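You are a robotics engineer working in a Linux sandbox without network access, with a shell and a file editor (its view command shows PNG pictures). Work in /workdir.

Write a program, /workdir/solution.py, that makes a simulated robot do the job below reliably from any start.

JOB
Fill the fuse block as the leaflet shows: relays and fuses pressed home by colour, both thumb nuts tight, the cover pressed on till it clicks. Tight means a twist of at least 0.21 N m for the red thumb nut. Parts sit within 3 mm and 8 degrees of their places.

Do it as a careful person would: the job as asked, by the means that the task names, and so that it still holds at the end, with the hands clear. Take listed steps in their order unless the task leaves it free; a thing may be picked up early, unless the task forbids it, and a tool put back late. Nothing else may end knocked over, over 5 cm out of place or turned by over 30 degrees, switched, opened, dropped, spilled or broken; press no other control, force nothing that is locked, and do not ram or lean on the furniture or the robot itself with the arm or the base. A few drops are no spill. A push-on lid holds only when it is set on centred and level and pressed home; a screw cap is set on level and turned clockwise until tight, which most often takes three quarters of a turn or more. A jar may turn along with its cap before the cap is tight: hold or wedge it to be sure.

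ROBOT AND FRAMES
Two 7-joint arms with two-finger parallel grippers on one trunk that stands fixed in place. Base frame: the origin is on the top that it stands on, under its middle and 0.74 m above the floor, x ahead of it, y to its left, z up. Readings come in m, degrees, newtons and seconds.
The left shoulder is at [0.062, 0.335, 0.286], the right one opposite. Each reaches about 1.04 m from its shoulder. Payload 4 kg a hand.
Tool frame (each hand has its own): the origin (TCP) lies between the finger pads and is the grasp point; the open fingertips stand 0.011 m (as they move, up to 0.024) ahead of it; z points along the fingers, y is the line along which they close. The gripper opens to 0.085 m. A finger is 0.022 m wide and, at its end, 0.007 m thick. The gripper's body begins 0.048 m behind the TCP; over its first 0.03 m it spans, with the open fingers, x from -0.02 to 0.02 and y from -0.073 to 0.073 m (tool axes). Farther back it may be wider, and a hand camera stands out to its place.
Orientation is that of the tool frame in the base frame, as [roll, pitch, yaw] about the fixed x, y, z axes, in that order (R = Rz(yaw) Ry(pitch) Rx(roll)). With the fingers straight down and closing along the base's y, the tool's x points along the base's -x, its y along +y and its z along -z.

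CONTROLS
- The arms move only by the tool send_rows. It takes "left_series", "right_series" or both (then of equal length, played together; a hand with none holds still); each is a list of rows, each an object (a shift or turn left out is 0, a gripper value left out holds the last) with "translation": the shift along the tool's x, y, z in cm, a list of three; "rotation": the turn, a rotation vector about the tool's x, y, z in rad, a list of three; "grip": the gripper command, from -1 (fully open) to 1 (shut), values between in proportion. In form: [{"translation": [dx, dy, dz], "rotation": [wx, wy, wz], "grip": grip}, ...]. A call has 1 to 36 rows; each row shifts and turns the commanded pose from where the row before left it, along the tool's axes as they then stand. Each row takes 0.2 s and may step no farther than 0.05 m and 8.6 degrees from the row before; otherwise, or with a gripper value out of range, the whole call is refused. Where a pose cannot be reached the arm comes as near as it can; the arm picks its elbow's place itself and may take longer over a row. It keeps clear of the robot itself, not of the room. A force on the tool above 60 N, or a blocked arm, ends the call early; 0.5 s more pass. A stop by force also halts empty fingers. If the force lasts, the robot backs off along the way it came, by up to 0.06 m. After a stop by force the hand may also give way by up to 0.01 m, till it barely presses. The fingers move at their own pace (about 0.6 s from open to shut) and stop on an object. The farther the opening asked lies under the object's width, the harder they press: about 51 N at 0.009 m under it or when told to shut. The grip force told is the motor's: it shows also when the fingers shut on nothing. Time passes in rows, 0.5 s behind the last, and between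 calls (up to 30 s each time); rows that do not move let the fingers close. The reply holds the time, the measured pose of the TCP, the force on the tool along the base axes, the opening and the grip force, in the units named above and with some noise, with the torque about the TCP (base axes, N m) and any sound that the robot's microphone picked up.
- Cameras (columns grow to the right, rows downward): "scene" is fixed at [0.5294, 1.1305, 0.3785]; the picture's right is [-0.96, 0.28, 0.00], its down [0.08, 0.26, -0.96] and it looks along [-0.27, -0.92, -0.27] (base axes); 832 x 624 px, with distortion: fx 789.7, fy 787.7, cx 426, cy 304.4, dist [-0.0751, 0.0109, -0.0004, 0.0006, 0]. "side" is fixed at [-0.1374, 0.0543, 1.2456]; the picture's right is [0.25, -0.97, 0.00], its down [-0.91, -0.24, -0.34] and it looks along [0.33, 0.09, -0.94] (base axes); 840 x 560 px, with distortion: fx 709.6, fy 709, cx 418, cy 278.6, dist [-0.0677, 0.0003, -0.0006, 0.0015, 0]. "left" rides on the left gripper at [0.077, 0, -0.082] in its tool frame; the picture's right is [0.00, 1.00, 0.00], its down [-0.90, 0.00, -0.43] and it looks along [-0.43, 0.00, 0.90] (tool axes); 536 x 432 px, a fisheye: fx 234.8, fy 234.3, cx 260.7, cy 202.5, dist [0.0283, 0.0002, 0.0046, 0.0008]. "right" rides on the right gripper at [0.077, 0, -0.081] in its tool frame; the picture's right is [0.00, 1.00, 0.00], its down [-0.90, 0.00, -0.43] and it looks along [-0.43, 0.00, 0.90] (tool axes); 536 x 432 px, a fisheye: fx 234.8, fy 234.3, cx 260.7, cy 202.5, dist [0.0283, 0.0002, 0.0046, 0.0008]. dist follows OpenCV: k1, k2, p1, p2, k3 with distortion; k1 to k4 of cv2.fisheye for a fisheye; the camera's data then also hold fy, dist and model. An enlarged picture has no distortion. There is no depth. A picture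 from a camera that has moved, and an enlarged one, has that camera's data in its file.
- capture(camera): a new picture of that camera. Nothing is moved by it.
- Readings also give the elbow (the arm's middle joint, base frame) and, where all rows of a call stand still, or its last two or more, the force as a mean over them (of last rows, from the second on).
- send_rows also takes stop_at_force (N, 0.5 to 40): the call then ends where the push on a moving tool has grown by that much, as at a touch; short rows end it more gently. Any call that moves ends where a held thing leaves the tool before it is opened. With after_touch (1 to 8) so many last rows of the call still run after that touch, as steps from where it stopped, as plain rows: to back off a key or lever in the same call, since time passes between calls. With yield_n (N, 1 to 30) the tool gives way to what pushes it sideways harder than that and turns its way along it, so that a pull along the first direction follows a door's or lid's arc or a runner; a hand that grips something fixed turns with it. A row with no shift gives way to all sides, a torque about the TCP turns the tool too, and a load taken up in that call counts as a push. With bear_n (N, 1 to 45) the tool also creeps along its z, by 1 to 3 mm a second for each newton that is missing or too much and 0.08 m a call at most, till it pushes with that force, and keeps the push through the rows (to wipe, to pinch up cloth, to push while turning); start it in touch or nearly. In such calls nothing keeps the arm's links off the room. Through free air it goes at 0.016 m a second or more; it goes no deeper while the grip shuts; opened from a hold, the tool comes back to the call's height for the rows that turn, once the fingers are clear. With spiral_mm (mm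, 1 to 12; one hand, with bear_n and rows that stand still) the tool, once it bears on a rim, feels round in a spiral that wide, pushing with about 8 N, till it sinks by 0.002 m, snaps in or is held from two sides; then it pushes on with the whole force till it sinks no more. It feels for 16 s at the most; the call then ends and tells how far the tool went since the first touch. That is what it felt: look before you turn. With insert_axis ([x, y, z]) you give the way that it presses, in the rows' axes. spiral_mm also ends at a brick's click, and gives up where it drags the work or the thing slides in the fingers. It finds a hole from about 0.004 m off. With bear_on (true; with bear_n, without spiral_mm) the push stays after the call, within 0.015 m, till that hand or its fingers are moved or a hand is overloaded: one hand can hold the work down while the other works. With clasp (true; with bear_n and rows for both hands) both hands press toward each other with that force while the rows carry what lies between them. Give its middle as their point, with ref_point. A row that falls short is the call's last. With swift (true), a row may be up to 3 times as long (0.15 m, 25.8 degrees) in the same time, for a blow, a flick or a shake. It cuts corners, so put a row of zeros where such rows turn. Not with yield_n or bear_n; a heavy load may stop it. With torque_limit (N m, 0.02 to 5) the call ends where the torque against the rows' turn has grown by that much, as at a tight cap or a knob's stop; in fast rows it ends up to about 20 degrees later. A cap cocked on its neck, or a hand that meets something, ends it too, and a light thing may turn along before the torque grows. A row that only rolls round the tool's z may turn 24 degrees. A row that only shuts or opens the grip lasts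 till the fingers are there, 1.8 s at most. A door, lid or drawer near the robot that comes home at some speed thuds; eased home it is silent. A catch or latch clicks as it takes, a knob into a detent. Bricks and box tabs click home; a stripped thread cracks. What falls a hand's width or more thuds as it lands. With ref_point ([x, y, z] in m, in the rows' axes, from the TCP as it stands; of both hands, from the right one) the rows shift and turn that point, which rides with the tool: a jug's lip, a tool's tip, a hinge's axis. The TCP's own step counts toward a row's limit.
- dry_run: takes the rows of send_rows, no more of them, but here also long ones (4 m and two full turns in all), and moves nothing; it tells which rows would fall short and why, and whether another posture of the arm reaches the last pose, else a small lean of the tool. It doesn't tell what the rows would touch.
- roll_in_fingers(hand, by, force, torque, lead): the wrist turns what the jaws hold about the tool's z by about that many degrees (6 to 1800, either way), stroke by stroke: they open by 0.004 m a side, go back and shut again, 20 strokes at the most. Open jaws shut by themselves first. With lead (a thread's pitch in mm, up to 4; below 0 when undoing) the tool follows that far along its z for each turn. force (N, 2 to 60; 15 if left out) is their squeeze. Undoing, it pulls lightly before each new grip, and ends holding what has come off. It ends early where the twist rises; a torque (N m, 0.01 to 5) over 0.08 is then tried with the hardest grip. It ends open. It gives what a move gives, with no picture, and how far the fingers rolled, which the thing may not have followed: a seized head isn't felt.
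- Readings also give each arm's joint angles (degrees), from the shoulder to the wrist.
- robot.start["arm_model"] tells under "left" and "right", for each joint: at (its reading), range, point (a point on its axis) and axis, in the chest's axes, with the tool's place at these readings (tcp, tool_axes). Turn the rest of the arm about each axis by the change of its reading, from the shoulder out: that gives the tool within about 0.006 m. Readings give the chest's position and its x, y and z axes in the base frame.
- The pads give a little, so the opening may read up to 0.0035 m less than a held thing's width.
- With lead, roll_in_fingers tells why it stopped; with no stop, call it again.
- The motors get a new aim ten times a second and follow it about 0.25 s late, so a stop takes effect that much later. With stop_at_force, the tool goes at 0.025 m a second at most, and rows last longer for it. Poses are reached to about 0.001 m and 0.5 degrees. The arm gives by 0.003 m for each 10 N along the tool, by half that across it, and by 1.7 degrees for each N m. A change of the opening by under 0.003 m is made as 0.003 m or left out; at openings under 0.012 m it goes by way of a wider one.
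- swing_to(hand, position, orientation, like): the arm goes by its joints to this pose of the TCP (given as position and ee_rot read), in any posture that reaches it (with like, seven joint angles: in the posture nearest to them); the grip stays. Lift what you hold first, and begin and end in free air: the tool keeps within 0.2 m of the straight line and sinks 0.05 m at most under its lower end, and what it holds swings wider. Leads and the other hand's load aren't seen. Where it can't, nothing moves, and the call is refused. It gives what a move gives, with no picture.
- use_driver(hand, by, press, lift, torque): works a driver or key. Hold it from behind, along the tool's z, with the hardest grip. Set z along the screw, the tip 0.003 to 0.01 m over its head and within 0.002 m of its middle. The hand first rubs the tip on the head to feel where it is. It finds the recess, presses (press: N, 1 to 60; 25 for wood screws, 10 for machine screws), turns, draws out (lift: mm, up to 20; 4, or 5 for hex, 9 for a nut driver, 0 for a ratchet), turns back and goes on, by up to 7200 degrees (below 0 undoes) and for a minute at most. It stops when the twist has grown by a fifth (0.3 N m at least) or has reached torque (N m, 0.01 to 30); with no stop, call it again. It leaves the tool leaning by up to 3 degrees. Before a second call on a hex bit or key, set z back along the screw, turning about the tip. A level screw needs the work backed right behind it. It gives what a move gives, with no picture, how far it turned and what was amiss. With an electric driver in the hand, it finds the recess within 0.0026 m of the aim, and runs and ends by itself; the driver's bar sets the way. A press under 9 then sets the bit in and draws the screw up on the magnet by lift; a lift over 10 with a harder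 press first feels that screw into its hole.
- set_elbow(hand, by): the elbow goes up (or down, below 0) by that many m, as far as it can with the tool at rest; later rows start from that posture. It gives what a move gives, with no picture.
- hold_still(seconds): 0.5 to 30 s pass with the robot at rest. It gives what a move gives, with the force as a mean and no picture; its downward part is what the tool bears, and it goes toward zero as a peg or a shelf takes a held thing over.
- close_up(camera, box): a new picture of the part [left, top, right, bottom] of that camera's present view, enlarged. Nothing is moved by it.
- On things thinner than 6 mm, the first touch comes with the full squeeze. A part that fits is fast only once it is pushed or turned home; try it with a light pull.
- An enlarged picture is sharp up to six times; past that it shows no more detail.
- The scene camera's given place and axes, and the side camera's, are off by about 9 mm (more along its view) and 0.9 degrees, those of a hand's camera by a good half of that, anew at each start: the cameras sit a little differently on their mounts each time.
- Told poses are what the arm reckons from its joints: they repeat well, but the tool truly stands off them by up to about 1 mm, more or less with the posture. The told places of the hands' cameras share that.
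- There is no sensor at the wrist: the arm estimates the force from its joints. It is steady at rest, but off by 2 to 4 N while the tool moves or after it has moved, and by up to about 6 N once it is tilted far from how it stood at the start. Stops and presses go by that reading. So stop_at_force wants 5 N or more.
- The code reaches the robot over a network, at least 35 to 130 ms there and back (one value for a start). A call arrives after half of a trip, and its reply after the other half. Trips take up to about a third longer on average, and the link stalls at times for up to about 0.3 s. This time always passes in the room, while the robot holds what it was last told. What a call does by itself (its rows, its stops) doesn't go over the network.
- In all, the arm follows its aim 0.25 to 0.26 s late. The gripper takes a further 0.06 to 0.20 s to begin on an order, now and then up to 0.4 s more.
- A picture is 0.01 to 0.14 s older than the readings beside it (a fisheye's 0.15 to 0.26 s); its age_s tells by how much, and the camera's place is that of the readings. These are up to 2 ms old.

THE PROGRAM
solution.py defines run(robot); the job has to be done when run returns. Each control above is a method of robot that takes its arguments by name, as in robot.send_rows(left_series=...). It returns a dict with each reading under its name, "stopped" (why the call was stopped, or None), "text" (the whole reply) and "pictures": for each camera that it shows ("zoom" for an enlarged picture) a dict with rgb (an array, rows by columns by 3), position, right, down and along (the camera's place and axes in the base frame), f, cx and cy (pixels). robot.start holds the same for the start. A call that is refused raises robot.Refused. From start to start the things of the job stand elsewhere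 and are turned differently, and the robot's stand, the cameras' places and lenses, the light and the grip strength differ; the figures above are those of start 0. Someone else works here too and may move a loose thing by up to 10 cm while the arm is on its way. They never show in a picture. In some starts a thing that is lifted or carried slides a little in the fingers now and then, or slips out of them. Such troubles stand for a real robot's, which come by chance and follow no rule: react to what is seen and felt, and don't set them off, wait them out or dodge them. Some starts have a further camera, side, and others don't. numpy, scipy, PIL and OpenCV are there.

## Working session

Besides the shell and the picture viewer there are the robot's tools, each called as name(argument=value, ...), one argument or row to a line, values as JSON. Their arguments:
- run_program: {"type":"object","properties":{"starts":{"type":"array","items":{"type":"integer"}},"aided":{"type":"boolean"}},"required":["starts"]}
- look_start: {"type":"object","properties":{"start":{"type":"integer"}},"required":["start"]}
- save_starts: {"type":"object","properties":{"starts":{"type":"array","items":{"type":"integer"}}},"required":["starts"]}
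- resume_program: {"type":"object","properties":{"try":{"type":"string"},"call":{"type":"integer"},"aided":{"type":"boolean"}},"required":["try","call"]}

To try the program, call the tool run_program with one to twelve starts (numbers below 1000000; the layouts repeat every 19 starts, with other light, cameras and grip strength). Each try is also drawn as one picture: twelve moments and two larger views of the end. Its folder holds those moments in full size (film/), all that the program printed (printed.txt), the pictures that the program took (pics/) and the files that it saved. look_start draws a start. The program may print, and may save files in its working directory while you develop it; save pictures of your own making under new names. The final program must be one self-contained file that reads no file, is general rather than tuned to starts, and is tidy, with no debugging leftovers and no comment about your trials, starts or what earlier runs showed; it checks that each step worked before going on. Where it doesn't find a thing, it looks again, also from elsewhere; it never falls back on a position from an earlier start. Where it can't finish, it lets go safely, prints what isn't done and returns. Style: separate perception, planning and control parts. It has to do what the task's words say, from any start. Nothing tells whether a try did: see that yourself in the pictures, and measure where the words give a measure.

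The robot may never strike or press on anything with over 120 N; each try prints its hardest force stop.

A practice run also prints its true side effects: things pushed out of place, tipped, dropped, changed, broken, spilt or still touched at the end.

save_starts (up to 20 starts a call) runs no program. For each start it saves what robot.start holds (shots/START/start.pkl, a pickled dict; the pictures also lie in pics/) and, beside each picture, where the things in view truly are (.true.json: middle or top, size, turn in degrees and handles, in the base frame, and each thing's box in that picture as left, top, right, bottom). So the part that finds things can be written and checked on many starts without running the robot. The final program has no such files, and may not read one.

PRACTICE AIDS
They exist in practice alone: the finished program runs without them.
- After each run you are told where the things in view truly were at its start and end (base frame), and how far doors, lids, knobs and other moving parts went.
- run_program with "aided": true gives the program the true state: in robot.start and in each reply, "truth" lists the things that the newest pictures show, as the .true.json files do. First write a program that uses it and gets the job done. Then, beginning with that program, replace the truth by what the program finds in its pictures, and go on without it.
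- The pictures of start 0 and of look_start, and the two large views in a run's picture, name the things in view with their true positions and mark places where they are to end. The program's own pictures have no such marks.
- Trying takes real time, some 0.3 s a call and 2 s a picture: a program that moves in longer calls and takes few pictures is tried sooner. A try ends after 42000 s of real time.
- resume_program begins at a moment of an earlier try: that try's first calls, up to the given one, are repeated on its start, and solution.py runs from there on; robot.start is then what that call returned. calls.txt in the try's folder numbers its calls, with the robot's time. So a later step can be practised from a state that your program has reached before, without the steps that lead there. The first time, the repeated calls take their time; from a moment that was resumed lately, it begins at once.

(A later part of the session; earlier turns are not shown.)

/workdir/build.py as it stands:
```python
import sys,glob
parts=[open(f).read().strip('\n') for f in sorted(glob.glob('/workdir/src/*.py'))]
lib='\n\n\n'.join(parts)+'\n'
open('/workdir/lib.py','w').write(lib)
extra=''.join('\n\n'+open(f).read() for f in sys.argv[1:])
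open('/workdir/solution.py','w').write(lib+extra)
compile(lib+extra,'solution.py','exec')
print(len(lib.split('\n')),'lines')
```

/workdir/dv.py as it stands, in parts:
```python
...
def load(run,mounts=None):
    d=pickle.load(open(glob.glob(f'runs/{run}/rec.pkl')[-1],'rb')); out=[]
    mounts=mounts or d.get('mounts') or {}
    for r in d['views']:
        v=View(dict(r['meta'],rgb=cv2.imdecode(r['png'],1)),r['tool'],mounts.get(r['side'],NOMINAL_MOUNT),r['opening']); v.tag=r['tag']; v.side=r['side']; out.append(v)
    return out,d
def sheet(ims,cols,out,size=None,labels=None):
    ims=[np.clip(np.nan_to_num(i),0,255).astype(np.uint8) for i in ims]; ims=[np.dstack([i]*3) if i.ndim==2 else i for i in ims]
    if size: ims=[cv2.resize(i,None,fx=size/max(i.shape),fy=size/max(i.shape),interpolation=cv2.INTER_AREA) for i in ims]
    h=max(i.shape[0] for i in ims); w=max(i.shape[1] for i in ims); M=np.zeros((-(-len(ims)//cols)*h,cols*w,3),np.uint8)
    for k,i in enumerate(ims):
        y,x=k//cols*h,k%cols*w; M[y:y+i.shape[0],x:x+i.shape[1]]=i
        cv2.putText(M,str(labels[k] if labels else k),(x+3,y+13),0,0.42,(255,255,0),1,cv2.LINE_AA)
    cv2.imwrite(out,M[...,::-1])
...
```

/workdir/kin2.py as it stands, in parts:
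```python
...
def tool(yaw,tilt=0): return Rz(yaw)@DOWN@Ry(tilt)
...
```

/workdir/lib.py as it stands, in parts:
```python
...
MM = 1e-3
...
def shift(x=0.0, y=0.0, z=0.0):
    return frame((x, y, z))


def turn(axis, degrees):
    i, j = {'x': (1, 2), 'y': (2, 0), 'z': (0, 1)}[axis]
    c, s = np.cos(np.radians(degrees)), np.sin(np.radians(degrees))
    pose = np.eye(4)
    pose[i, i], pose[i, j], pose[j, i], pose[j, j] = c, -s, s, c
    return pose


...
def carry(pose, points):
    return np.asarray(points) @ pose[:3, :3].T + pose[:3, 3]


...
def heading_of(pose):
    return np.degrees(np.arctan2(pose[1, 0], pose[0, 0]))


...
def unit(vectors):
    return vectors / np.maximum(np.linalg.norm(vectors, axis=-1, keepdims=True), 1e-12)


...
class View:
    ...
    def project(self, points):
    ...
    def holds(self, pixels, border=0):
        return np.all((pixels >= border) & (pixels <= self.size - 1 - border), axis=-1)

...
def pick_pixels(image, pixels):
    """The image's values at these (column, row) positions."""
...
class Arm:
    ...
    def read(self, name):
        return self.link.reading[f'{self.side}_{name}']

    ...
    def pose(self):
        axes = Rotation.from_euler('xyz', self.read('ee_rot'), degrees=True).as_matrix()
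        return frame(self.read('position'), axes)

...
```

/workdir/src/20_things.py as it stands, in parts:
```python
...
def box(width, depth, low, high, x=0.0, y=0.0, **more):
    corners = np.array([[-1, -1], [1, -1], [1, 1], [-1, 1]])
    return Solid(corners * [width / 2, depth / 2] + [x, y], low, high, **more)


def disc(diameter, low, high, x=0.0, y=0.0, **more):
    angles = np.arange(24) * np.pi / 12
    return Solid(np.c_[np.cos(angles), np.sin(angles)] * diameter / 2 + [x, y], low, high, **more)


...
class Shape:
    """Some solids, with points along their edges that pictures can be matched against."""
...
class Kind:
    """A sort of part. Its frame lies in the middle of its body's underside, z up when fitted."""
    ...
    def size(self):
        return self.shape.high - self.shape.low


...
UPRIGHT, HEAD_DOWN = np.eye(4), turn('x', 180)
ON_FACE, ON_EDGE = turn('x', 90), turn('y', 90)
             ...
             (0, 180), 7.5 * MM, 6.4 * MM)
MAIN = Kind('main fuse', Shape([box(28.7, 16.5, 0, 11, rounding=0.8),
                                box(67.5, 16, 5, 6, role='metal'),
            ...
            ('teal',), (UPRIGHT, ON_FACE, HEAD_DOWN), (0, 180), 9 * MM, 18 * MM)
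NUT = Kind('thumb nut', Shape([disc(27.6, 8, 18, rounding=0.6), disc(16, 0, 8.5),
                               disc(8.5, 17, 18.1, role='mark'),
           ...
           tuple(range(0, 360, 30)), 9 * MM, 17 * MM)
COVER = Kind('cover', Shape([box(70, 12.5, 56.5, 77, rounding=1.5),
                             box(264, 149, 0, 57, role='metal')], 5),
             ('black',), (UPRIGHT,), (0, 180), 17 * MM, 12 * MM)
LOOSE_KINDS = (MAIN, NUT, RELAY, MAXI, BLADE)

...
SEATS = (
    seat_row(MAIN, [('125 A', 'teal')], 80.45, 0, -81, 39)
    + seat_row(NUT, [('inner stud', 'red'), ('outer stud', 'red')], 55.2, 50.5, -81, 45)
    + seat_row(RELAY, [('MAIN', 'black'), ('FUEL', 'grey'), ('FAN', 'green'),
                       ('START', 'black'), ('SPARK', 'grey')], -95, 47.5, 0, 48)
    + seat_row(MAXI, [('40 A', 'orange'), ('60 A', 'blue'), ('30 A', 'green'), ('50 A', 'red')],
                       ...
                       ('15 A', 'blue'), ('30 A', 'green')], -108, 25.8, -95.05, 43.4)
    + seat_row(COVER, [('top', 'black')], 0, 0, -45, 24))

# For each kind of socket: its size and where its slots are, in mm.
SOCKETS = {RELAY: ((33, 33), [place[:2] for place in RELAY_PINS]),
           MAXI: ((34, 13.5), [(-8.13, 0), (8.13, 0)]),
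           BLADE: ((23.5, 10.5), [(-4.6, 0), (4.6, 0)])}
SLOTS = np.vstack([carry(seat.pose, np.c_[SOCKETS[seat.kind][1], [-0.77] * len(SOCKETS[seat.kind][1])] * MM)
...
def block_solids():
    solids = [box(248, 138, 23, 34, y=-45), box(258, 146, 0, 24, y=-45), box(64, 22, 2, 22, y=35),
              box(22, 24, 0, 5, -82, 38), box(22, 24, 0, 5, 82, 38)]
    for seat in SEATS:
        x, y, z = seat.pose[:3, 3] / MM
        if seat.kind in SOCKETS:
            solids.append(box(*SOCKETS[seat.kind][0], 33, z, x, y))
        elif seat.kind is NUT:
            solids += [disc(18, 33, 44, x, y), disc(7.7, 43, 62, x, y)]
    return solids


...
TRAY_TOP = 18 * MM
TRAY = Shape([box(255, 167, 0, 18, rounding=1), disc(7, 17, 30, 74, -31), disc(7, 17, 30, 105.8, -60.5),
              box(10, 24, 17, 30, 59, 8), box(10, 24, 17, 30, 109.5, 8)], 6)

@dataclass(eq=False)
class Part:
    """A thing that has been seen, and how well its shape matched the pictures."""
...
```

View /workdir/v/a.png

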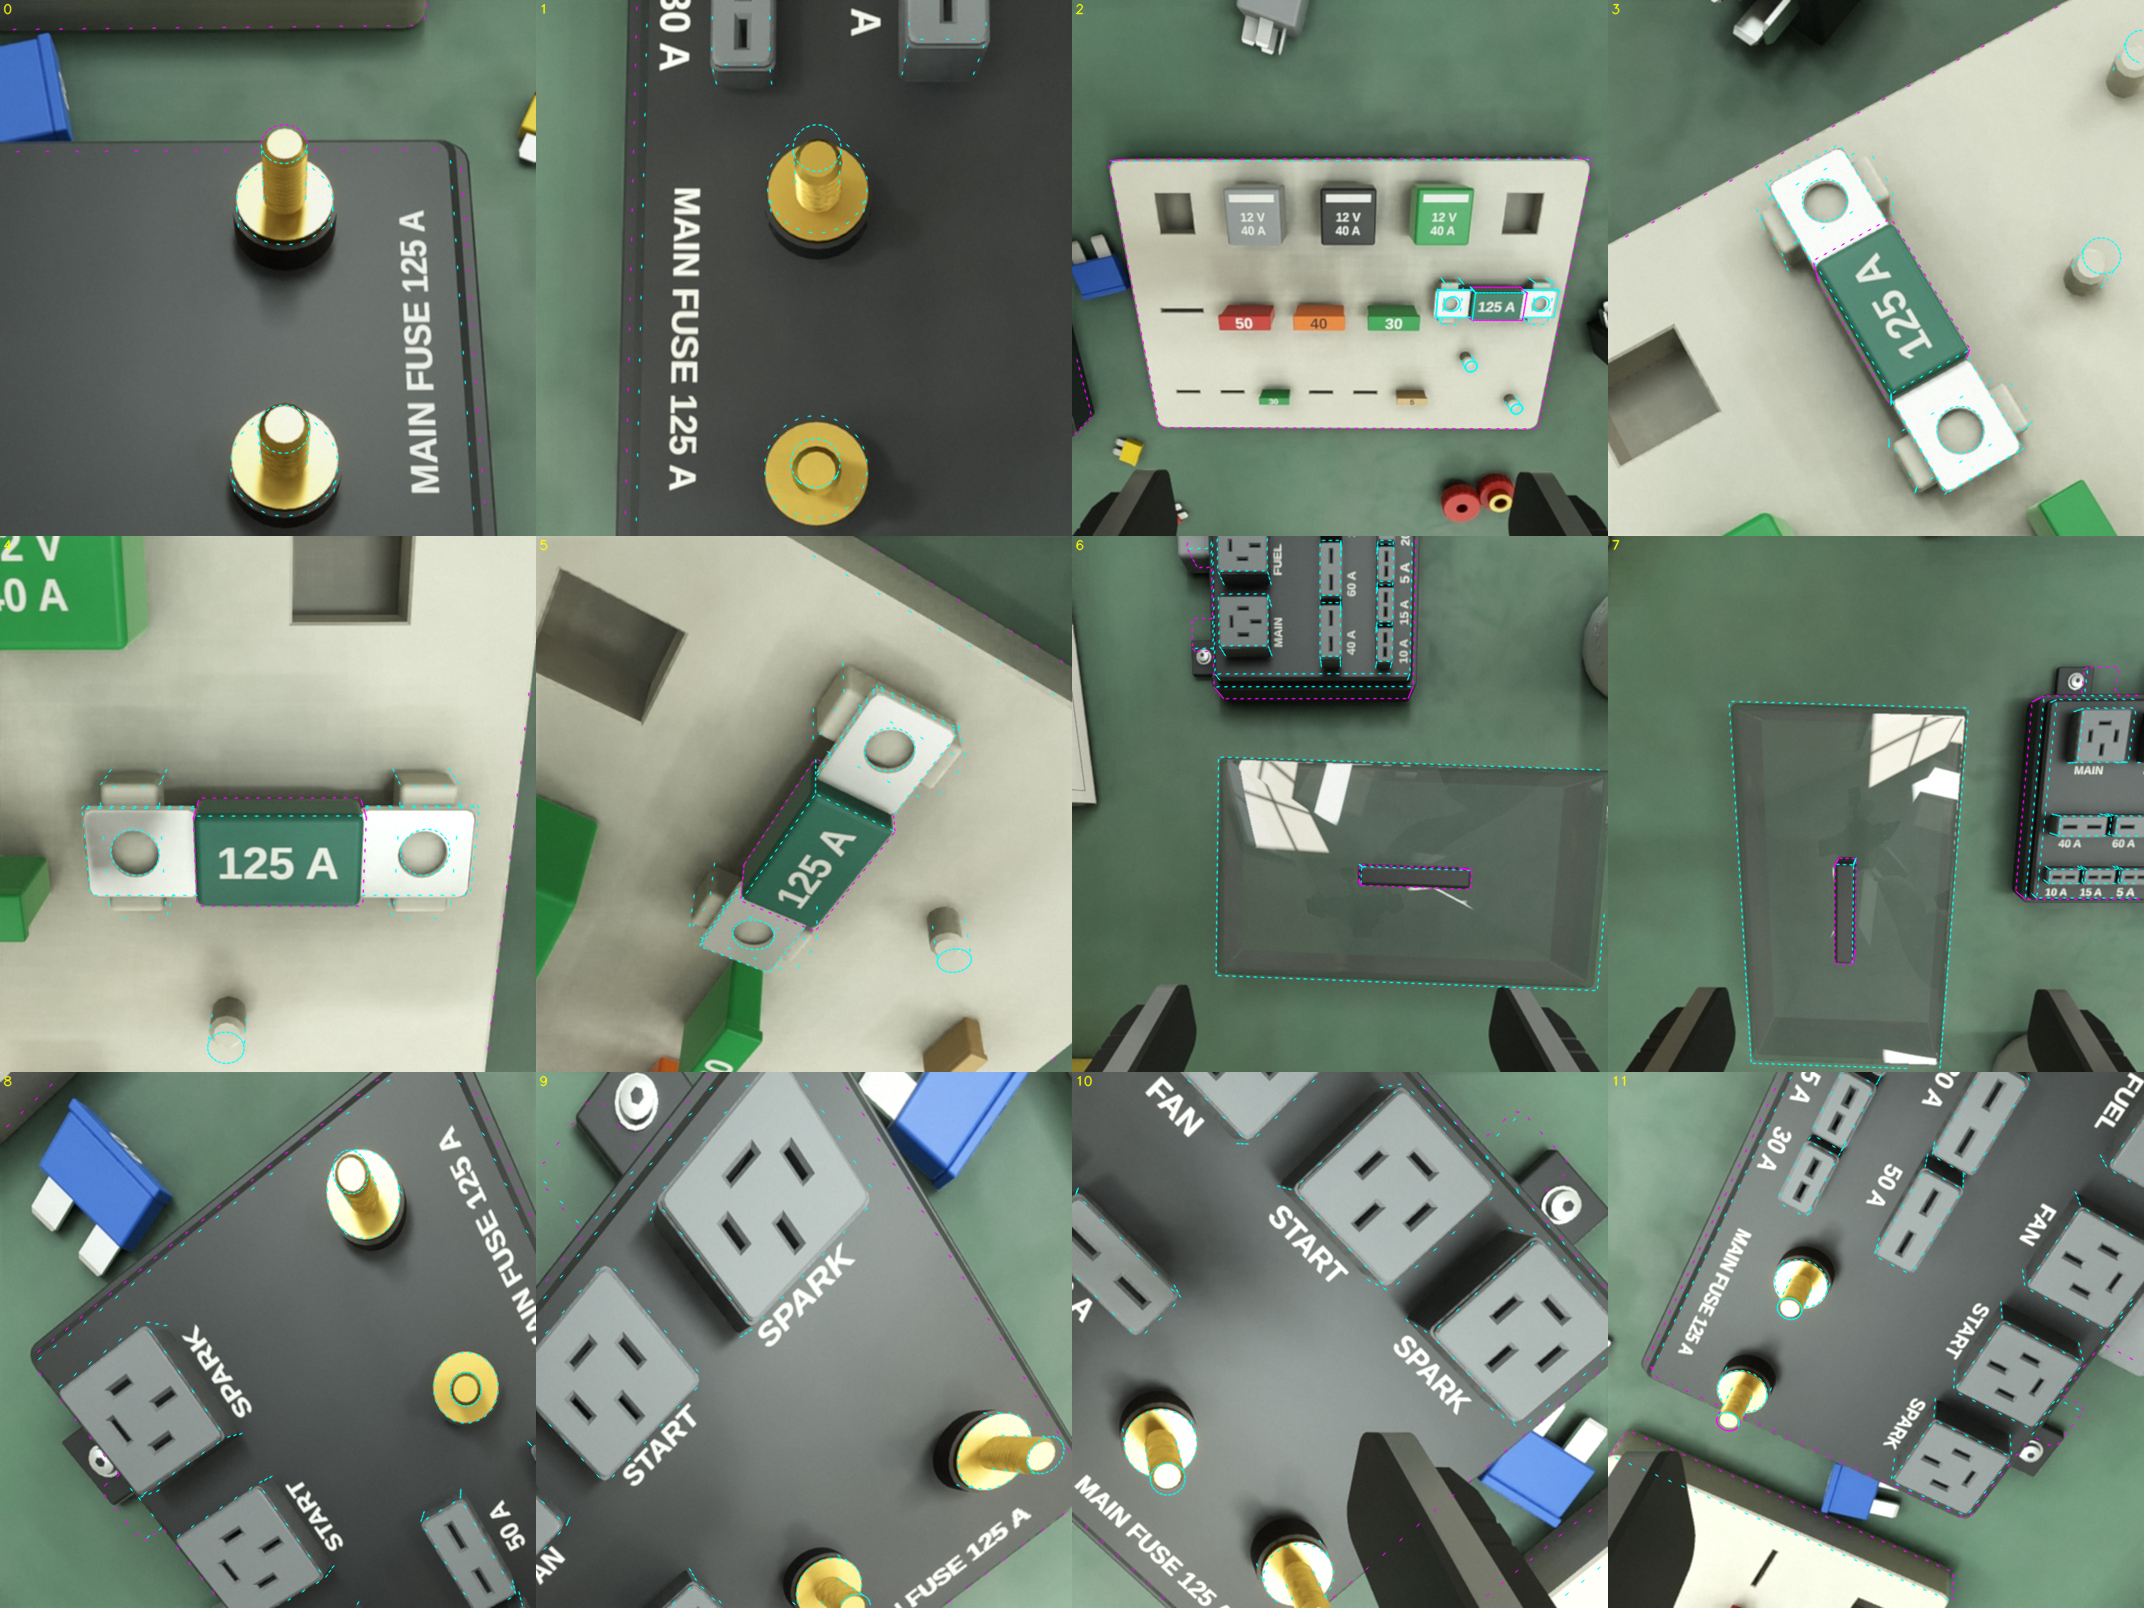

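```bash
cd /workdir && python - <<'E'
from dv import *
V,d=load('010_start0')
print([(i,v.tag,v.side,v.rgb.shape) for i,v in enumerate(V)])
sheet([v.rgb for v in V[:20]],5,'v/a.png',size=400)
E
cat old/ba2.py | head -80
```

```text
[(0, 'wide', 'right', (432, 536, 3)), (1, 'tile', 'right', (536, 536, 3)), (2, 'tile', 'right', (536, 536, 3)), (3, 'wide', 'right', (432, 536, 3)), (4, 'tile', 'right', (536, 536, 3)), (5, 'tile', 'right', (536, 536, 3)), (6, 'tile', 'right', (536, 536, 3)), (7, 'tile', 'right', (536, 536, 3)), (8, 'wide', 'right', (432, 536, 3)), (9, 'tile', 'right', (536, 536, 3)), (10, 'tile', 'right', (536, 536, 3)), (11, 'wide', 'right', (432, 536, 3)), (12, 'tile', 'right', (536, 536, 3)), (13, 'tile', 'right', (536, 536, 3)), (14, 'wide', 'right', (432, 536, 3)), (15, 'tile', 'right', (536, 536, 3)), (16, 'wide', 'left', (432, 536, 3)), (17, 'tile', 'left', (536, 536, 3)), (18, 'tile', 'left', (536, 536, 3)), (19, 'wide', 'left', (432, 536, 3)), (20, 'tile', 'left', (536, 536, 3)), (21, 'tile', 'left', (536, 536, 3)), (22, 'tile', 'left', (536, 536, 3)), (23, 'tile', 'left', (536, 536, 3)), (24, 'wide', 'left', (432, 536, 3)), (25, 'tile', 'left', (536, 536, 3)), (26, 'tile', 'left', (536, 536, 3)), (27, 'wide', 'left', (432, 536, 3)), (28, 'tile', 'left', (536, 536, 3)), (29, 'tile', 'left', (536, 536, 3)), (30, 'wide', 'left', (432, 536, 3)), (31, 'tile', 'left', (536, 536, 3))]
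exec(open('ba1.py').read().split("for mode in")[0])
h=np.array([0.00049,-0.00454,0.00061,*np.radians([.65,-.68,.04])])
def model(g):
    L=[]
    for i in range(5):
        x=(i-2)*g[0]; L+=[(x,g[1],g[4]),(x-g[2],0,g[4]),(x+g[2],0,g[4]),(x,g[3],g[4])]
    for i in range(4): L+=[(g[5]+i*g[6]+s*g[7],g[8],g[9]) for s in(-1,1)]
    for i in range(6): L+=[(g[10]+i*g[11]+s*g[12],g[13],g[14]) for s in(-1,1)]
    return np.array(L)/1000
def world(x):
    return model(x[9:])@Rot.from_euler('z',x[8],degrees=True).as_matrix().T+[x[6]/1000,x[7]/1000,0]
x=np.r_[h*1000,357.8,239.7,-92.2,47.4,8,8.3,-8.4,47.2,-101,38.5,8.1,-60,48.6,-108,25.8,4.6,-98,42.7]
for it in range(3):
    AS=assoc(x[:6]/1000,world(x),'tool',0.0,0.003)
    def res(x):
        o=[];W=world(x)
        for v,(uv,ii) in zip(V,AS):
            c,A=cam(v,x[:6]/1000,'tool'); o.append(((proj(v,c,A,W[ii])-uv)*(0.16/v['f']*1000)).ravel())
        return np.concatenate(o)
    r=least_squares(res,x,loss='soft_l1',f_scale=0.2); x=r.x; print(len(r.fun)//2,r.fun.std(),x)
np.save('cal14.npy',x)
```

View /workdir/v/a.png

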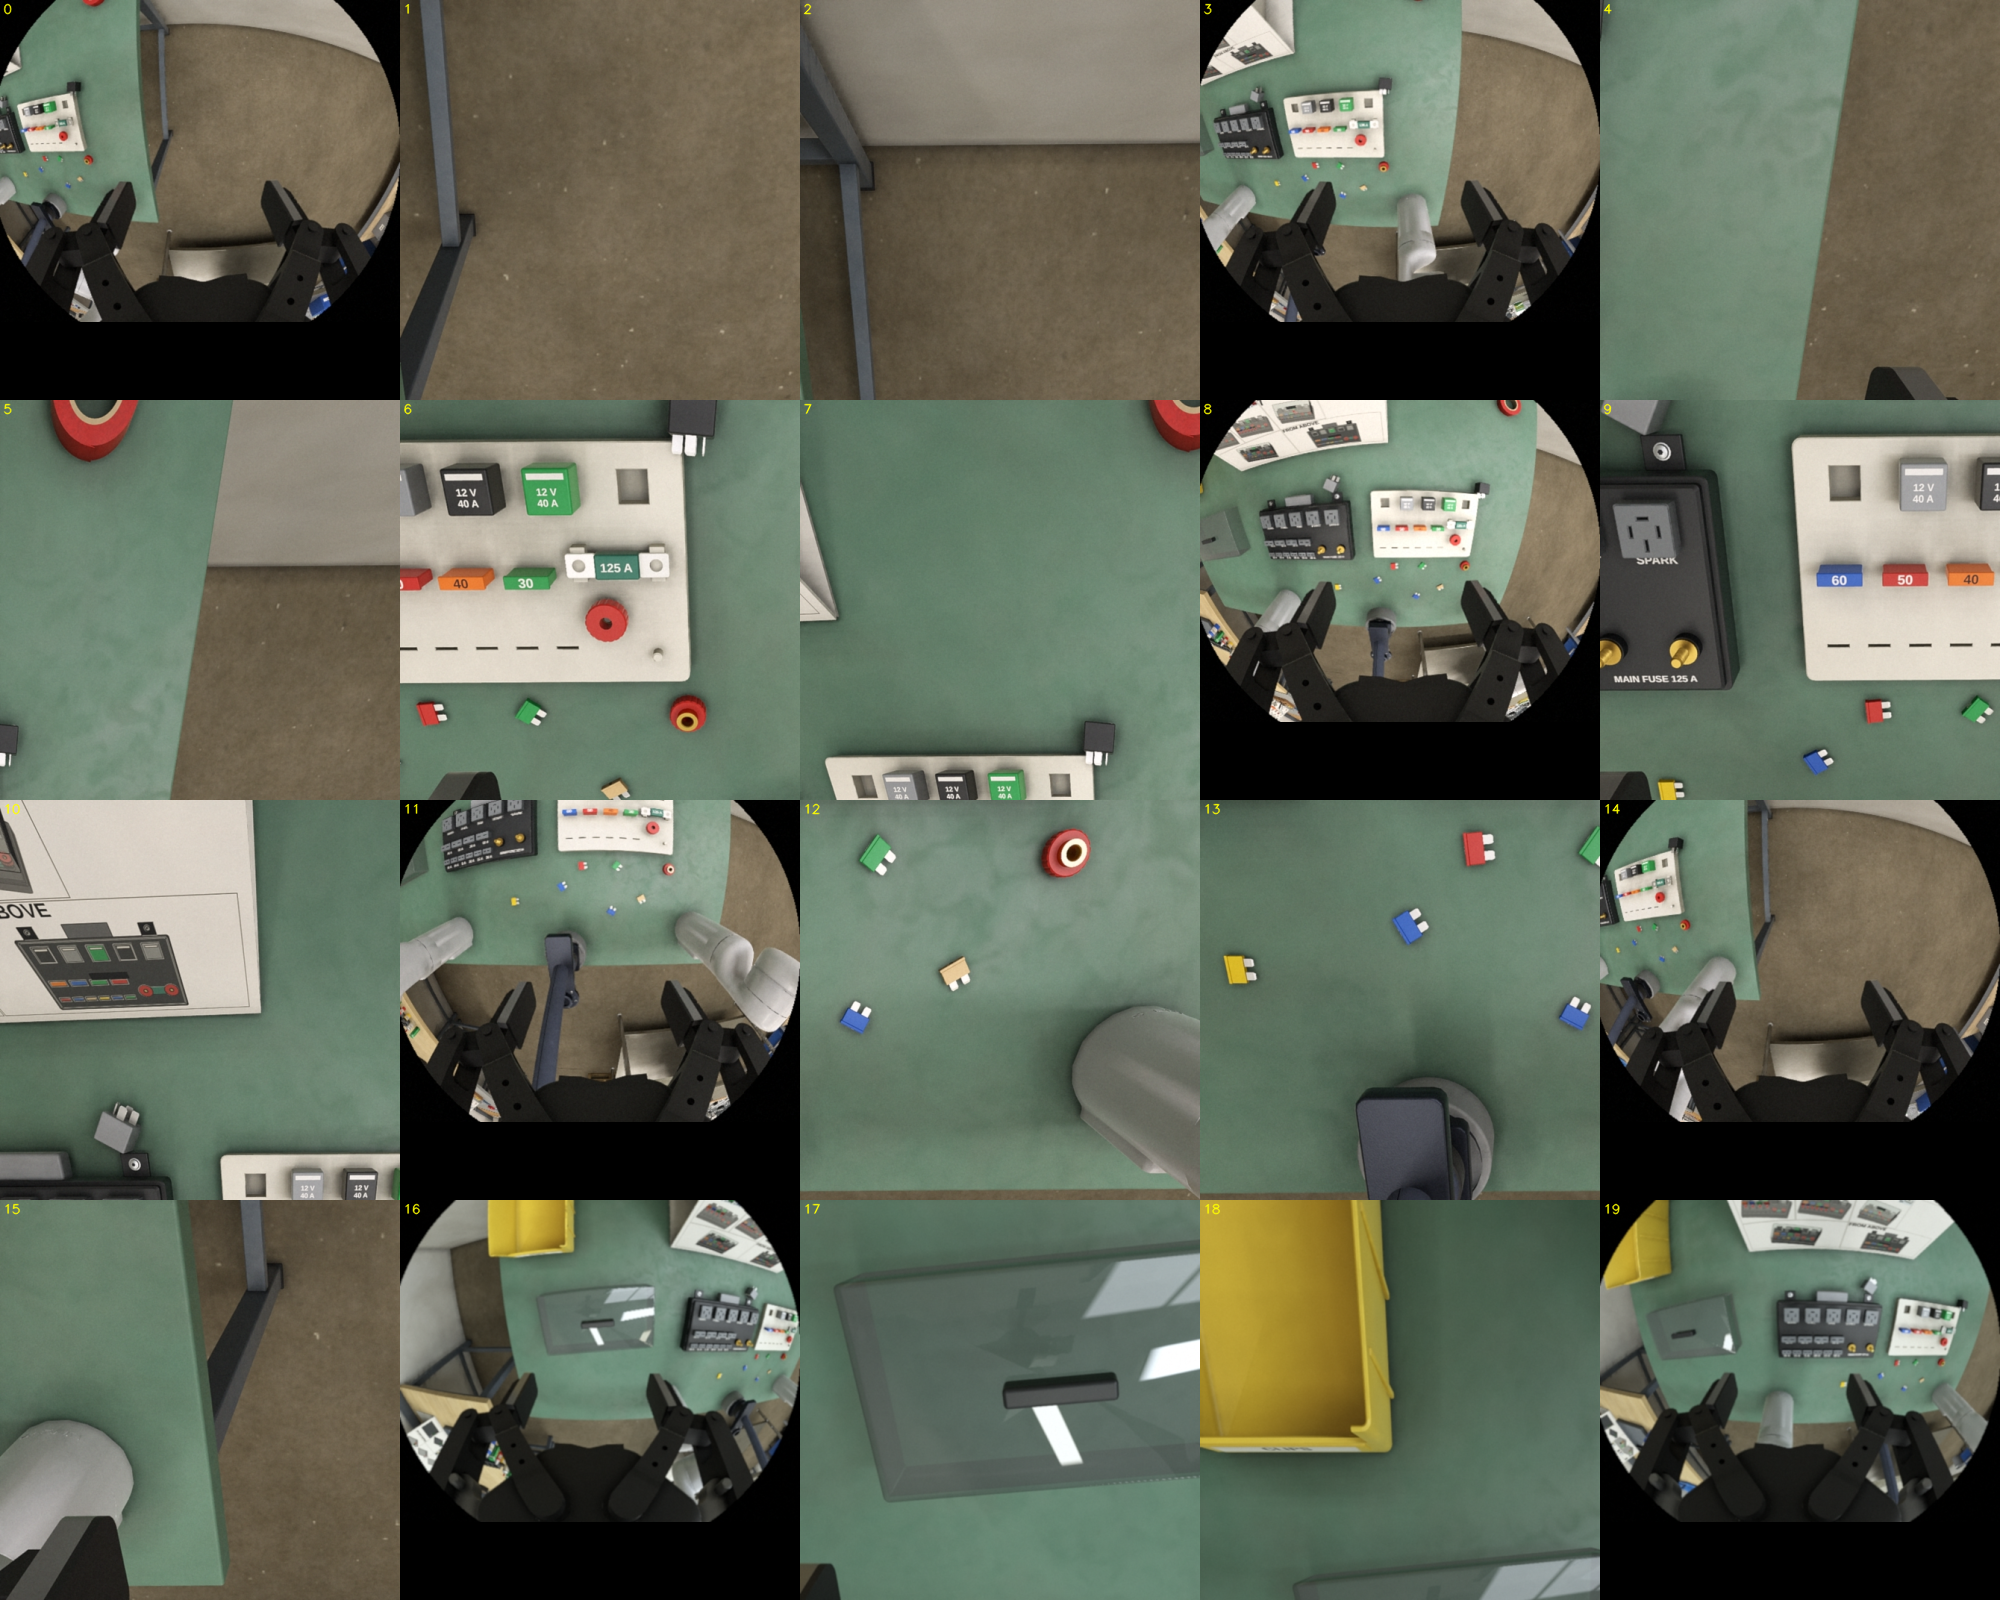

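```bash
cd /workdir && python - <<'E'
import re
p='src/20_things.py'; s=open(p).read()
a=s.index("MAIN = Kind("); b=s.index("NUT = Kind(")
s=s[:a]+'''MAIN = Kind('main fuse', Shape([box(28.5, 16.5, 0, 11.2, rounding=0.8),
                                box(67.2, 16, 5.2, 6.2, role='metal'),
                                *(disc(8.5, 5, 6.3, x, role='mark') for x in (-25.05, 25.05))]),
            ('teal',), (UPRIGHT, ON_FACE, HEAD_DOWN), (0, 180), 9 * MM, 18 * MM)
'''+s[b:]
a=s.index("COVER = Kind("); b=s.index("LOOSE_KINDS")
s=s[:a]+'''COVER = Kind('cover', Shape([box(70.5, 12.5, 55, 76, rounding=1.5),
                             box(263.8, 148.8, 0, 55.5, role='metal')], 5),
             ('black',), (UPRIGHT,), (0, 180), 17 * MM, 12 * MM)
'''+s[b:]
s=s.replace("80.45, 0, -81, 39)","80.5, 0, -81, 39)").replace("55.2, 50.5, -81, 45)","55.45, 50.1, -81, 45.3)").replace("0, 0, -45, 24))","0, 0, -45, 22.5))")
s=s.replace("((33, 33),","((32.4, 32.4),").replace("((34, 13.5),","((32.8, 14.7),").replace("((23.5, 10.5),","((22.4, 12.2),")
a=s.index("    solids = [box(248"); b=s.index("    for seat in SEATS:\n        x, y, z")
s=s[:a]+'''    solids = [box(250, 138.5, 22, 34, y=-45), box(264.4, 149.7, 0, 22.5, y=-45),
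              box(68, 24, 2, 20.5, y=41.5), box(22, 24, 0, 7, -100, 40), box(22, 24, 0, 7, 100, 40)]
'''+s[b:]
s=s.replace("disc(18, 33, 44, x, y), disc(7.7, 43, 62, x, y)","disc(18, 33, 44.3, x, y), disc(7.7, 43, 61, x, y)")
a=s.index("TRAY = Shape("); b=s.index("@dataclass(eq=False)\nclass Part")
s=s[:a]+'''TRAY_HOLDER = np.array([84.3, 8, 23]) * MM     # where the main fuse lies on the tray
TRAY = Shape([box(255, 167, 0, 18, rounding=1), disc(7, 17, 26, 74, -31), disc(7, 17, 26, 105.8, -60.5),
              box(10, 26, 17, 29, 59.3, 8), box(10, 26, 17, 29, 109.3, 8)], 6)


'''+s[b:]
open(p,'w').write(s)
E
cat > src/34_overview.py <<'E'
# ======================================================================================
# Perception: the large things, from an overview of the bench
# ======================================================================================

class Overhead:
    """Wide views laid flat onto one level, as a map: rows along x, columns along y."""
    STEP = 2.5 * MM
    CORNER = np.array([-0.15, -1.1])
    CLEAR_ROWS = 0.55     # the share of a wide picture that lies above the open fingers

    def __init__(self, views, height):
        grid = np.stack(np.mgrid[:440, :880], -1) * self.STEP + self.CORNER
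        points = np.dstack([grid, np.full(grid.shape[:2], height)])
        self.rgb, best = np.zeros((*grid.shape[:2], 3), np.float32), np.full(grid.shape[:2], 0.5)
        for view in views:
            pixels, steepness = view.project(points), unit(view.eye - points)[..., 2]
            take = view.holds(pixels) & (pixels[..., 1] < self.CLEAR_ROWS * view.size[1]) & (steepness > best)
            self.rgb[take], best[take] = pick_pixels(view.rgb, pixels[take]), steepness[take]
        self.seen = best > 0.5
        self.hue, self.saturation, self.value = np.moveaxis(cv2.cvtColor(self.rgb, cv2.COLOR_RGB2HSV), -1, 0)

    def place(self, cells):
        return np.asarray(cells) * self.STEP + self.CORNER

    def cells(self, points):
        return (np.asarray(points)[..., :2] - self.CORNER) / self.STEP

    def matches(self, image, patches, count=1):
        """The level poses at which a pattern fits the image best, with their scores.

        The pattern is painted from patches: width, depth, x, y (in mm) and tone.
        """
        half = int(max(np.hypot(w / 2 + abs(x), d / 2 + abs(y)) for w, d, x, y, _ in patches) * MM / self.STEP)
        offsets = np.stack(np.mgrid[-half:half + 1, -half:half + 1], -1) * self.STEP / MM
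        image = cv2.copyMakeBorder(image.astype(np.float32), *[half] * 4, cv2.BORDER_REPLICATE)
        best, headings = np.zeros(self.seen.shape), np.zeros(self.seen.shape)
        for heading in range(0, 360, 4):
            local, pattern = offsets @ turn('z', heading)[:2, :2], np.full(offsets.shape[:2], np.nan, np.float32)
            for width, depth, x, y, tone in patches:
                pattern[np.all(np.abs(local - [x, y]) <= [width / 2, depth / 2], -1)] = tone
            used = np.isfinite(pattern).astype(np.float32)
            pattern = np.nan_to_num(pattern - np.nanmean(pattern))
            product, total, square = (cv2.matchTemplate(a, b, cv2.TM_CCORR) for a, b in
                                      ((image, pattern), (image, used), (image ** 2, used)))
            spread = np.maximum(square - total ** 2 / used.sum(), 0) + 0.1 ** 2 * used.sum()
            score = product / np.sqrt(spread) / np.linalg.norm(pattern) * self.seen
            headings[score > best], best = heading, np.maximum(best, score)
        found = []
        for _ in range(count):
            row, column = np.unravel_index(best.argmax(), best.shape)
            found.append((shift(*self.place((row, column))) @ turn('z', headings[row, column]), best[row, column]))
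            cv2.circle(best, (int(column), int(row)), 16, 0, -1)
        return found

    def lightness(self, ceiling=255):
        return np.log(np.clip(self.rgb.mean(2), 15, ceiling))


def find_block(views):
    """Roughly where the block may be, the likeliest pose first."""
    patches = [(290, 176, 0, -45, 1.0), (262, 148, 0, -45, 0.0)]
    patches += [(*SOCKETS[seat.kind][0], *seat.pose[:2, 3] / MM, 1.0) for seat in SEATS if seat.kind in SOCKETS]
    overhead = Overhead(views, 40 * MM)
    return overhead.matches(overhead.lightness(130), patches, 3)


def find_tray(views):
    overhead = Overhead(views, TRAY_TOP)
    return overhead.matches(overhead.lightness(), [(280, 192, 0, 0, 0.0), (255, 167, 0, 0, 1.0)], 3)


def find_cover(views):
    overhead = Overhead(views, 70 * MM)
    return overhead.matches(overhead.lightness(110), [(100, 45, 0, 0, 1.0), (70, 13, 0, 0, 0.0)], 4)


def find_leaflet(views):
    overhead = Overhead(views, 0.0)
    return overhead.matches(overhead.lightness(), [(400, 40, 0, -5, 0.0), (360, 15, 0, 7.5, 1.0)], 3)
E
python build.py && python - <<'E'
from dv import *
import time
ims=[]
for s in range(3):
    V,d=load(f'010_start{s}')
    W=[v for v in V if v.tag=='wide' and v.tool[0,3]>0.3]
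    o=Overhead(W,0.02); im=np.ascontiguousarray(o.rgb.astype(np.uint8))
    for f,col in((find_block,(255,0,0)),(find_tray,(0,0,255)),(find_cover,(255,0,255)),(find_leaflet,(255,255,0))):
        t=time.time(); r=f(W); print(s,f.__name__,'%.1fs'%(time.time()-t),[(p[:2,3].round(3),round(heading_of(p)),round(float(sc),2)) for p,sc in r])
        p=r[0][0]; a,b=o.cells(carry(p,[[0,0,0],[0.08,0,0]])).astype(int)
        cv2.arrowedLine(im,(int(a[1]),int(a[0])),(int(b[1]),int(b[0])),col,2)
    ims.append(im[::-1,::-1])
sheet(ims,2,'v/a.png')
E
```

```text
824 lines
0 find_block 3.5s [(array([0.37, 0.19]), -88, 0.44), (array([0.34, 0.81]), 180, 0.42), (array([0.41, 0.81]), 180, 0.42)]
0 find_tray 1.8s [(array([ 0.33, -0.12]), 88, 0.6), (array([0.24, 0.67]), 88, 0.56), (array([ 0.31, -0.35]), 0, 0.55)]
0 find_cover 1.3s [(array([ 0.26, -0.49]), 156, 0.74), (array([0.34, 0.56]), 96, 0.73), (array([0.3 , 0.26]), 88, 0.65), (array([0.3 , 0.21]), 92, 0.64)]
0 find_leaflet 2.9s [(array([ 0.13, -1.07]), -92, 0.87), (array([ 0.14, -1.03]), -92, 0.84), (array([0.13, 1.1 ]), -88, 0.83)]
1 find_block 3.6s [(array([0.36, 0.23]), -88, 0.4), (array([0.36, 0.83]), 180, 0.36), (array([0.36, 0.28]), -88, 0.33)]
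1 find_tray 1.8s [(array([ 0.35, -0.12]), 92, 0.59), (array([0.29, 0.76]), 0, 0.53), (array([0.24, 0.72]), 88, 0.51)]
1 find_cover 1.4s [(array([0.25, 0.52]), 112, 0.87), (array([ 0.27, -0.47]), 148, 0.74), (array([0.23, 1.04]), 112, 0.65), (array([0.29, 0.3 ]), 88, 0.62)]
1 find_leaflet 2.9s [(array([ 0.13, -1.07]), -92, 0.87), (array([ 0.14, -1.01]), -92, 0.85), (array([0.13, 1.09]), -88, 0.82)]
2 find_block 3.5s [(array([0.41, 0.82]), 180, 0.42), (array([0.34, 0.82]), 180, 0.42), (array([ 0.42, -0.44]), 0, 0.4)]
2 find_tray 1.7s [(array([ 0.37, -0.14]), 96, 0.65), (array([0.24, 0.68]), 88, 0.54), (array([0.25, 0.46]), 88, 0.52)]
2 find_cover 1.3s [(array([ 0.26, -0.49]), 156, 0.75), (array([0.39, 0.11]), 92, 0.74), (array([0.24, 1.01]), 116, 0.63), (array([0.29, 0.29]), 88, 0.62)]
2 find_leaflet 2.8s [(array([ 0.13, -1.09]), -92, 0.86), (array([ 0.13, -1.03]), -92, 0.85), (array([0.13, 1.09]), -88, 0.84)]
```

View /workdir/v/a.png

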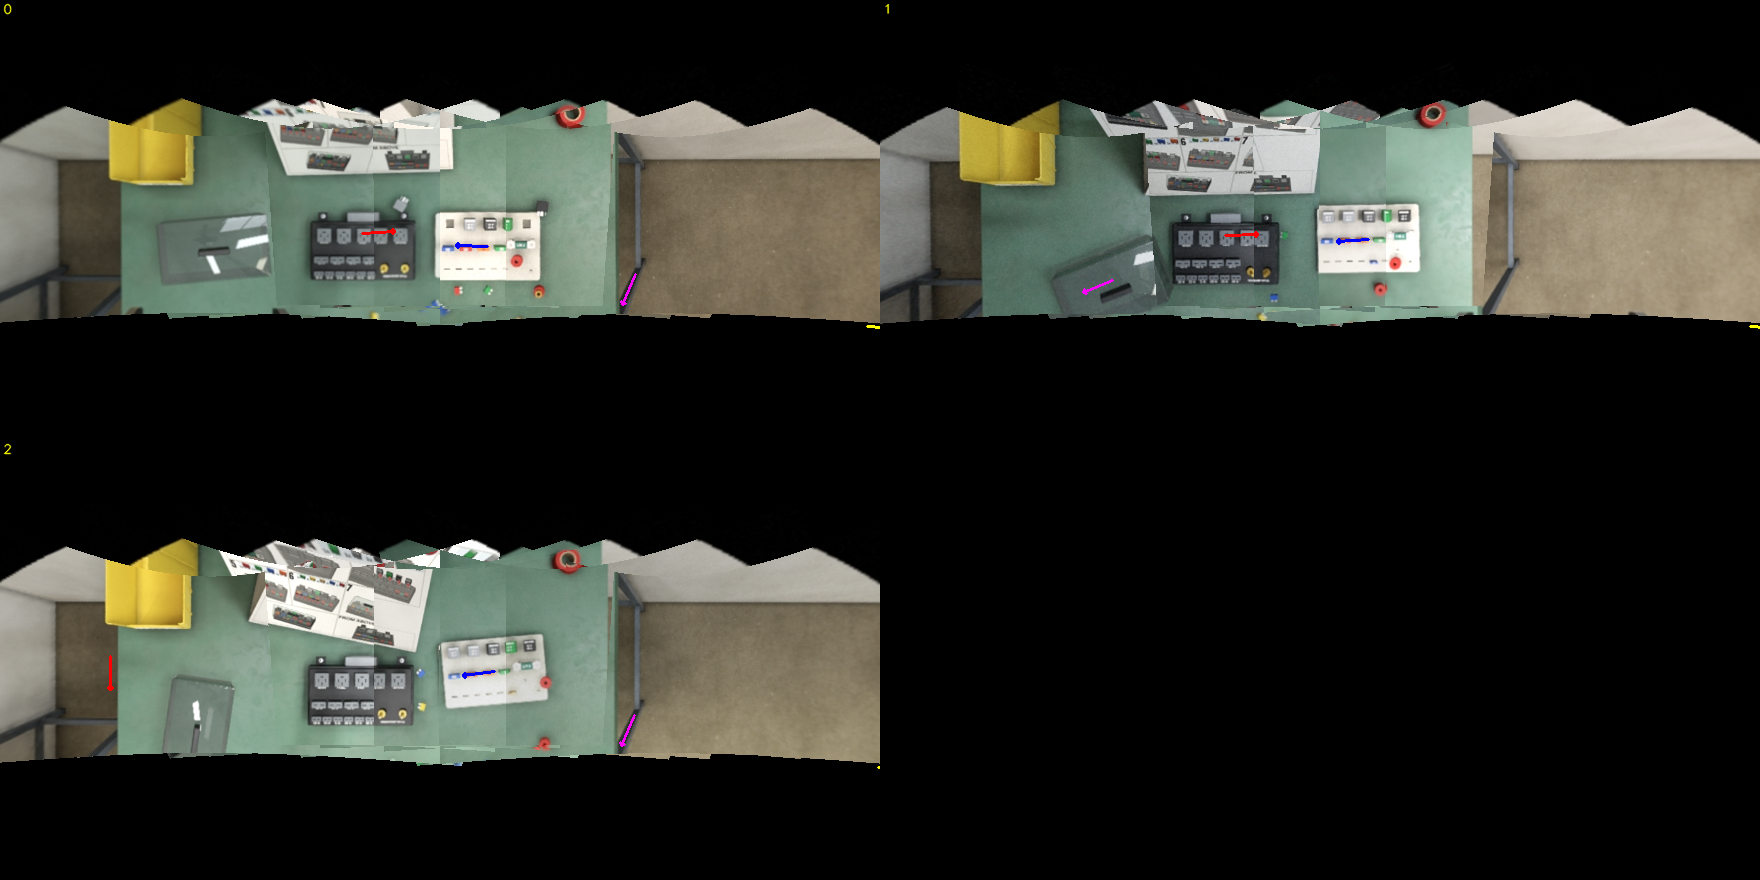

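```bash
cd /workdir && cat > src/34_overview.py <<'E'
# ======================================================================================
# Perception: the large things, from an overview of the bench
# ======================================================================================

def greenness(rgb):
    return (rgb[..., 1] - rgb[..., 0]) / (rgb[..., 1] + rgb[..., 0] + 20.0)


class Overhead:
    """Wide views laid flat onto one level, as a map: rows along x, columns along y."""
    STEP = 2.5 * MM
    CORNER = np.array([-0.15, -1.1])
    CLEAR_ROWS = 0.55     # the share of a wide picture that lies above the open fingers

    def __init__(self, views, height):
        grid = np.stack(np.mgrid[:400, :880], -1) * self.STEP + self.CORNER
        points = np.dstack([grid, np.full(grid.shape[:2], height)])
        self.rgb, best = np.zeros((*grid.shape[:2], 3), np.float32), np.full(grid.shape[:2], 0.6)
        for view in views:
            pixels, steepness = view.project(points), unit(view.eye - points)[..., 2]
            clear = view.holds(pixels) & (pixels[..., 1] < self.CLEAR_ROWS * view.size[1]) & (steepness > 0.6)
            colours = pick_pixels(view.rgb, pixels).astype(np.float32)
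            bench = clear & (greenness(colours) > 0.04)
            take = clear & (steepness > best)
            if bench.sum() > 1000:
                self.rgb[take], best[take] = colours[take] * 110 / np.median(colours[bench]), steepness[take]
        self.seen = best > 0.6
        self.hue, self.saturation, self.value = np.moveaxis(cv2.cvtColor(self.rgb, cv2.COLOR_RGB2HSV), -1, 0)
        self.green = greenness(self.rgb) > 0.04
        self.dark = np.clip((95 - self.value) / 25, 0, 1) * self.seen
        self.white = np.clip((self.rgb.min(2) - 125) / 20, 0, 1) * ~self.green
        spots = cv2.findNonZero(cv2.erode(np.uint8(self.green & (self.value > 70)), np.ones((9, 9))))
        self.bench = cv2.fillConvexPoly(np.zeros(best.shape, np.uint8), cv2.convexHull(spots), 1) > 0

    def place(self, cells):
        return np.asarray(cells) * self.STEP + self.CORNER

    def cells(self, points):
        return (np.asarray(points)[..., :2] - self.CORNER) / self.STEP

    def matches(self, image, layers, count=3):
        """The level poses on the bench at which a pattern fits the image best, with their scores.

        The pattern is painted in layers; each is a weight for the image's mean over it and
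        a list of rectangles (width, depth, x, y in mm).
        """
        reach = max(np.hypot(w / 2 + abs(x), d / 2 + abs(y)) for _, layer in layers for w, d, x, y in layer)
        half = int(reach * MM / self.STEP)
        offsets = np.stack(np.mgrid[-half:half + 1, -half:half + 1], -1) * self.STEP / MM
        best, headings = np.zeros(image.shape), np.zeros(image.shape)
        for heading in range(0, 360, 3):
            local, painted = offsets @ turn('z', heading)[:2, :2], np.full(offsets.shape[:2], -1)
            for number, (_, layer) in enumerate(layers):
                for width, depth, x, y in layer:
                    painted[(np.abs(local[..., 0] - x) <= width / 2) & (np.abs(local[..., 1] - y) <= depth / 2)] = number
            pattern = sum(weight * (painted == number) / np.sum(painted == number)
                          for number, (weight, _) in enumerate(layers))
            score = cv2.filter2D(np.float32(image), -1, np.float32(pattern)) * self.bench
            headings[score > best], best = heading, np.maximum(best, score)
        found = []
        for _ in range(count):
            row, column = np.unravel_index(best.argmax(), best.shape)
            found.append((shift(*self.place((row, column))) @ turn('z', headings[row, column]), best[row, column]))
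            cv2.circle(best, (int(column), int(row)), 16, 0, -1)
        return found


def spot_block(views):
    """Roughly where the block may be, the likeliest pose first."""
    overhead = Overhead(views, 40 * MM)
    sockets = [(*SOCKETS[seat.kind][0], *seat.pose[:2, 3] / MM) for seat in SEATS if seat.kind in SOCKETS]
    return overhead.matches(overhead.dark, [(-0.5, [(295, 180, 0, -45)]), (1, [(262, 148, 0, -45)]), (-0.5, sockets)])


def spot_tray(views):
    overhead = Overhead(views, TRAY_TOP)
    pockets = [(22, 22, x, 58) for x in range(-96, 97, 48)]
    return overhead.matches(overhead.white, [(-0.8, [(280, 192, 0, 0)]), (1, [(255, 167, 0, 0)]), (-0.2, pockets)])


def spot_cover(views):
    overhead = Overhead(views, 70 * MM)
    shade = np.log(np.clip(overhead.value, 30, 110)) * overhead.seen + np.log(30) * ~overhead.seen
    return overhead.matches(shade, [(0.5, [(200, 110, 0, 0)]), (0.5, [(100, 45, 0, 0)]), (-1, [(70, 13, 0, 0)])])


def spot_leaflet(views):
    overhead = Overhead(views, 0.0)
    return overhead.matches(overhead.white, [(-1, [(400, 35, 0, -2.5)]), (1, [(360, 15, 0, 7.5)])])
E
python build.py && cat > dev/ov.py <<'E'
from dv import *
import time,sys
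ims=[]
for run in sys.argv[1:]:
    V,d=load(run)
    W=[v for v in V if v.tag=='wide' and v.tool[0,3]>0.3]
    o=Overhead(W,0.02); im=np.ascontiguousarray(o.rgb.clip(0,255).astype(np.uint8)); im[~o.bench]//=2
    for f,col in((spot_block,(255,0,0)),(spot_tray,(0,0,255)),(spot_cover,(255,0,255)),(spot_leaflet,(255,255,0))):
        t=time.time(); r=f(W); print(run[-8:],f.__name__[5:],'%.1fs'%(time.time()-t),*['%.3f %.3f %d s%.2f |'%(*p[:2,3],heading_of(p),sc) for p,sc in r[:2]])
        p=r[0][0]; a,b=o.cells(carry(p,[[0,0,0],[0.08,0,0]])).astype(int)
        cv2.arrowedLine(im,(int(a[1]),int(a[0])),(int(b[1]),int(b[0])),col,2)
    ims.append(im[340:40:-1,::-1])
sheet(ims,3,'v/a.png',size=660)
E
cat > py <<'E'
#!/bin/bash
cd /workdir; PYTHONPATH=$PYTHONPATH:/workdir exec python "$@"
E
chmod +x py; ./py dev/ov.py 010_start0 010_start1 010_start2
```

```text
834 lines
0_start0 block 2.1s 0.365 0.192 -90 s0.51 | 0.365 0.240 -90 s0.37 |
0_start0 tray 1.8s 0.333 -0.120 -90 s0.67 | 0.292 -0.123 90 s0.54 |
0_start0 cover 1.8s 0.397 0.107 93 s0.75 | 0.642 -0.153 105 s0.68 |
0_start0 leaflet 2.1s 0.238 -0.070 -90 s0.68 | 0.515 0.210 -90 s0.68 |
0_start1 block 2.3s 0.360 0.235 -90 s0.45 | 0.302 0.817 -177 s0.32 |
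0_start1 tray 2.0s 0.350 -0.123 -90 s0.65 | 0.310 -0.125 90 s0.58 |
0_start1 cover 1.8s 0.248 0.517 111 s0.89 | 0.395 0.130 96 s0.81 |
0_start1 leaflet 2.1s 0.460 0.245 -90 s0.64 | 0.260 -0.070 -90 s0.60 |
0_start2 block 2.2s 0.355 0.198 -90 s0.40 | 0.302 0.777 180 s0.34 |
0_start2 tray 1.9s 0.370 -0.138 -84 s0.70 | 0.330 -0.140 93 s0.60 |
0_start2 cover 1.8s 0.390 0.107 90 s0.92 | 0.390 0.282 90 s0.69 |
0_start2 leaflet 2.2s 0.277 -0.125 -84 s0.69 | 0.282 -0.173 -84 s0.68 |
```

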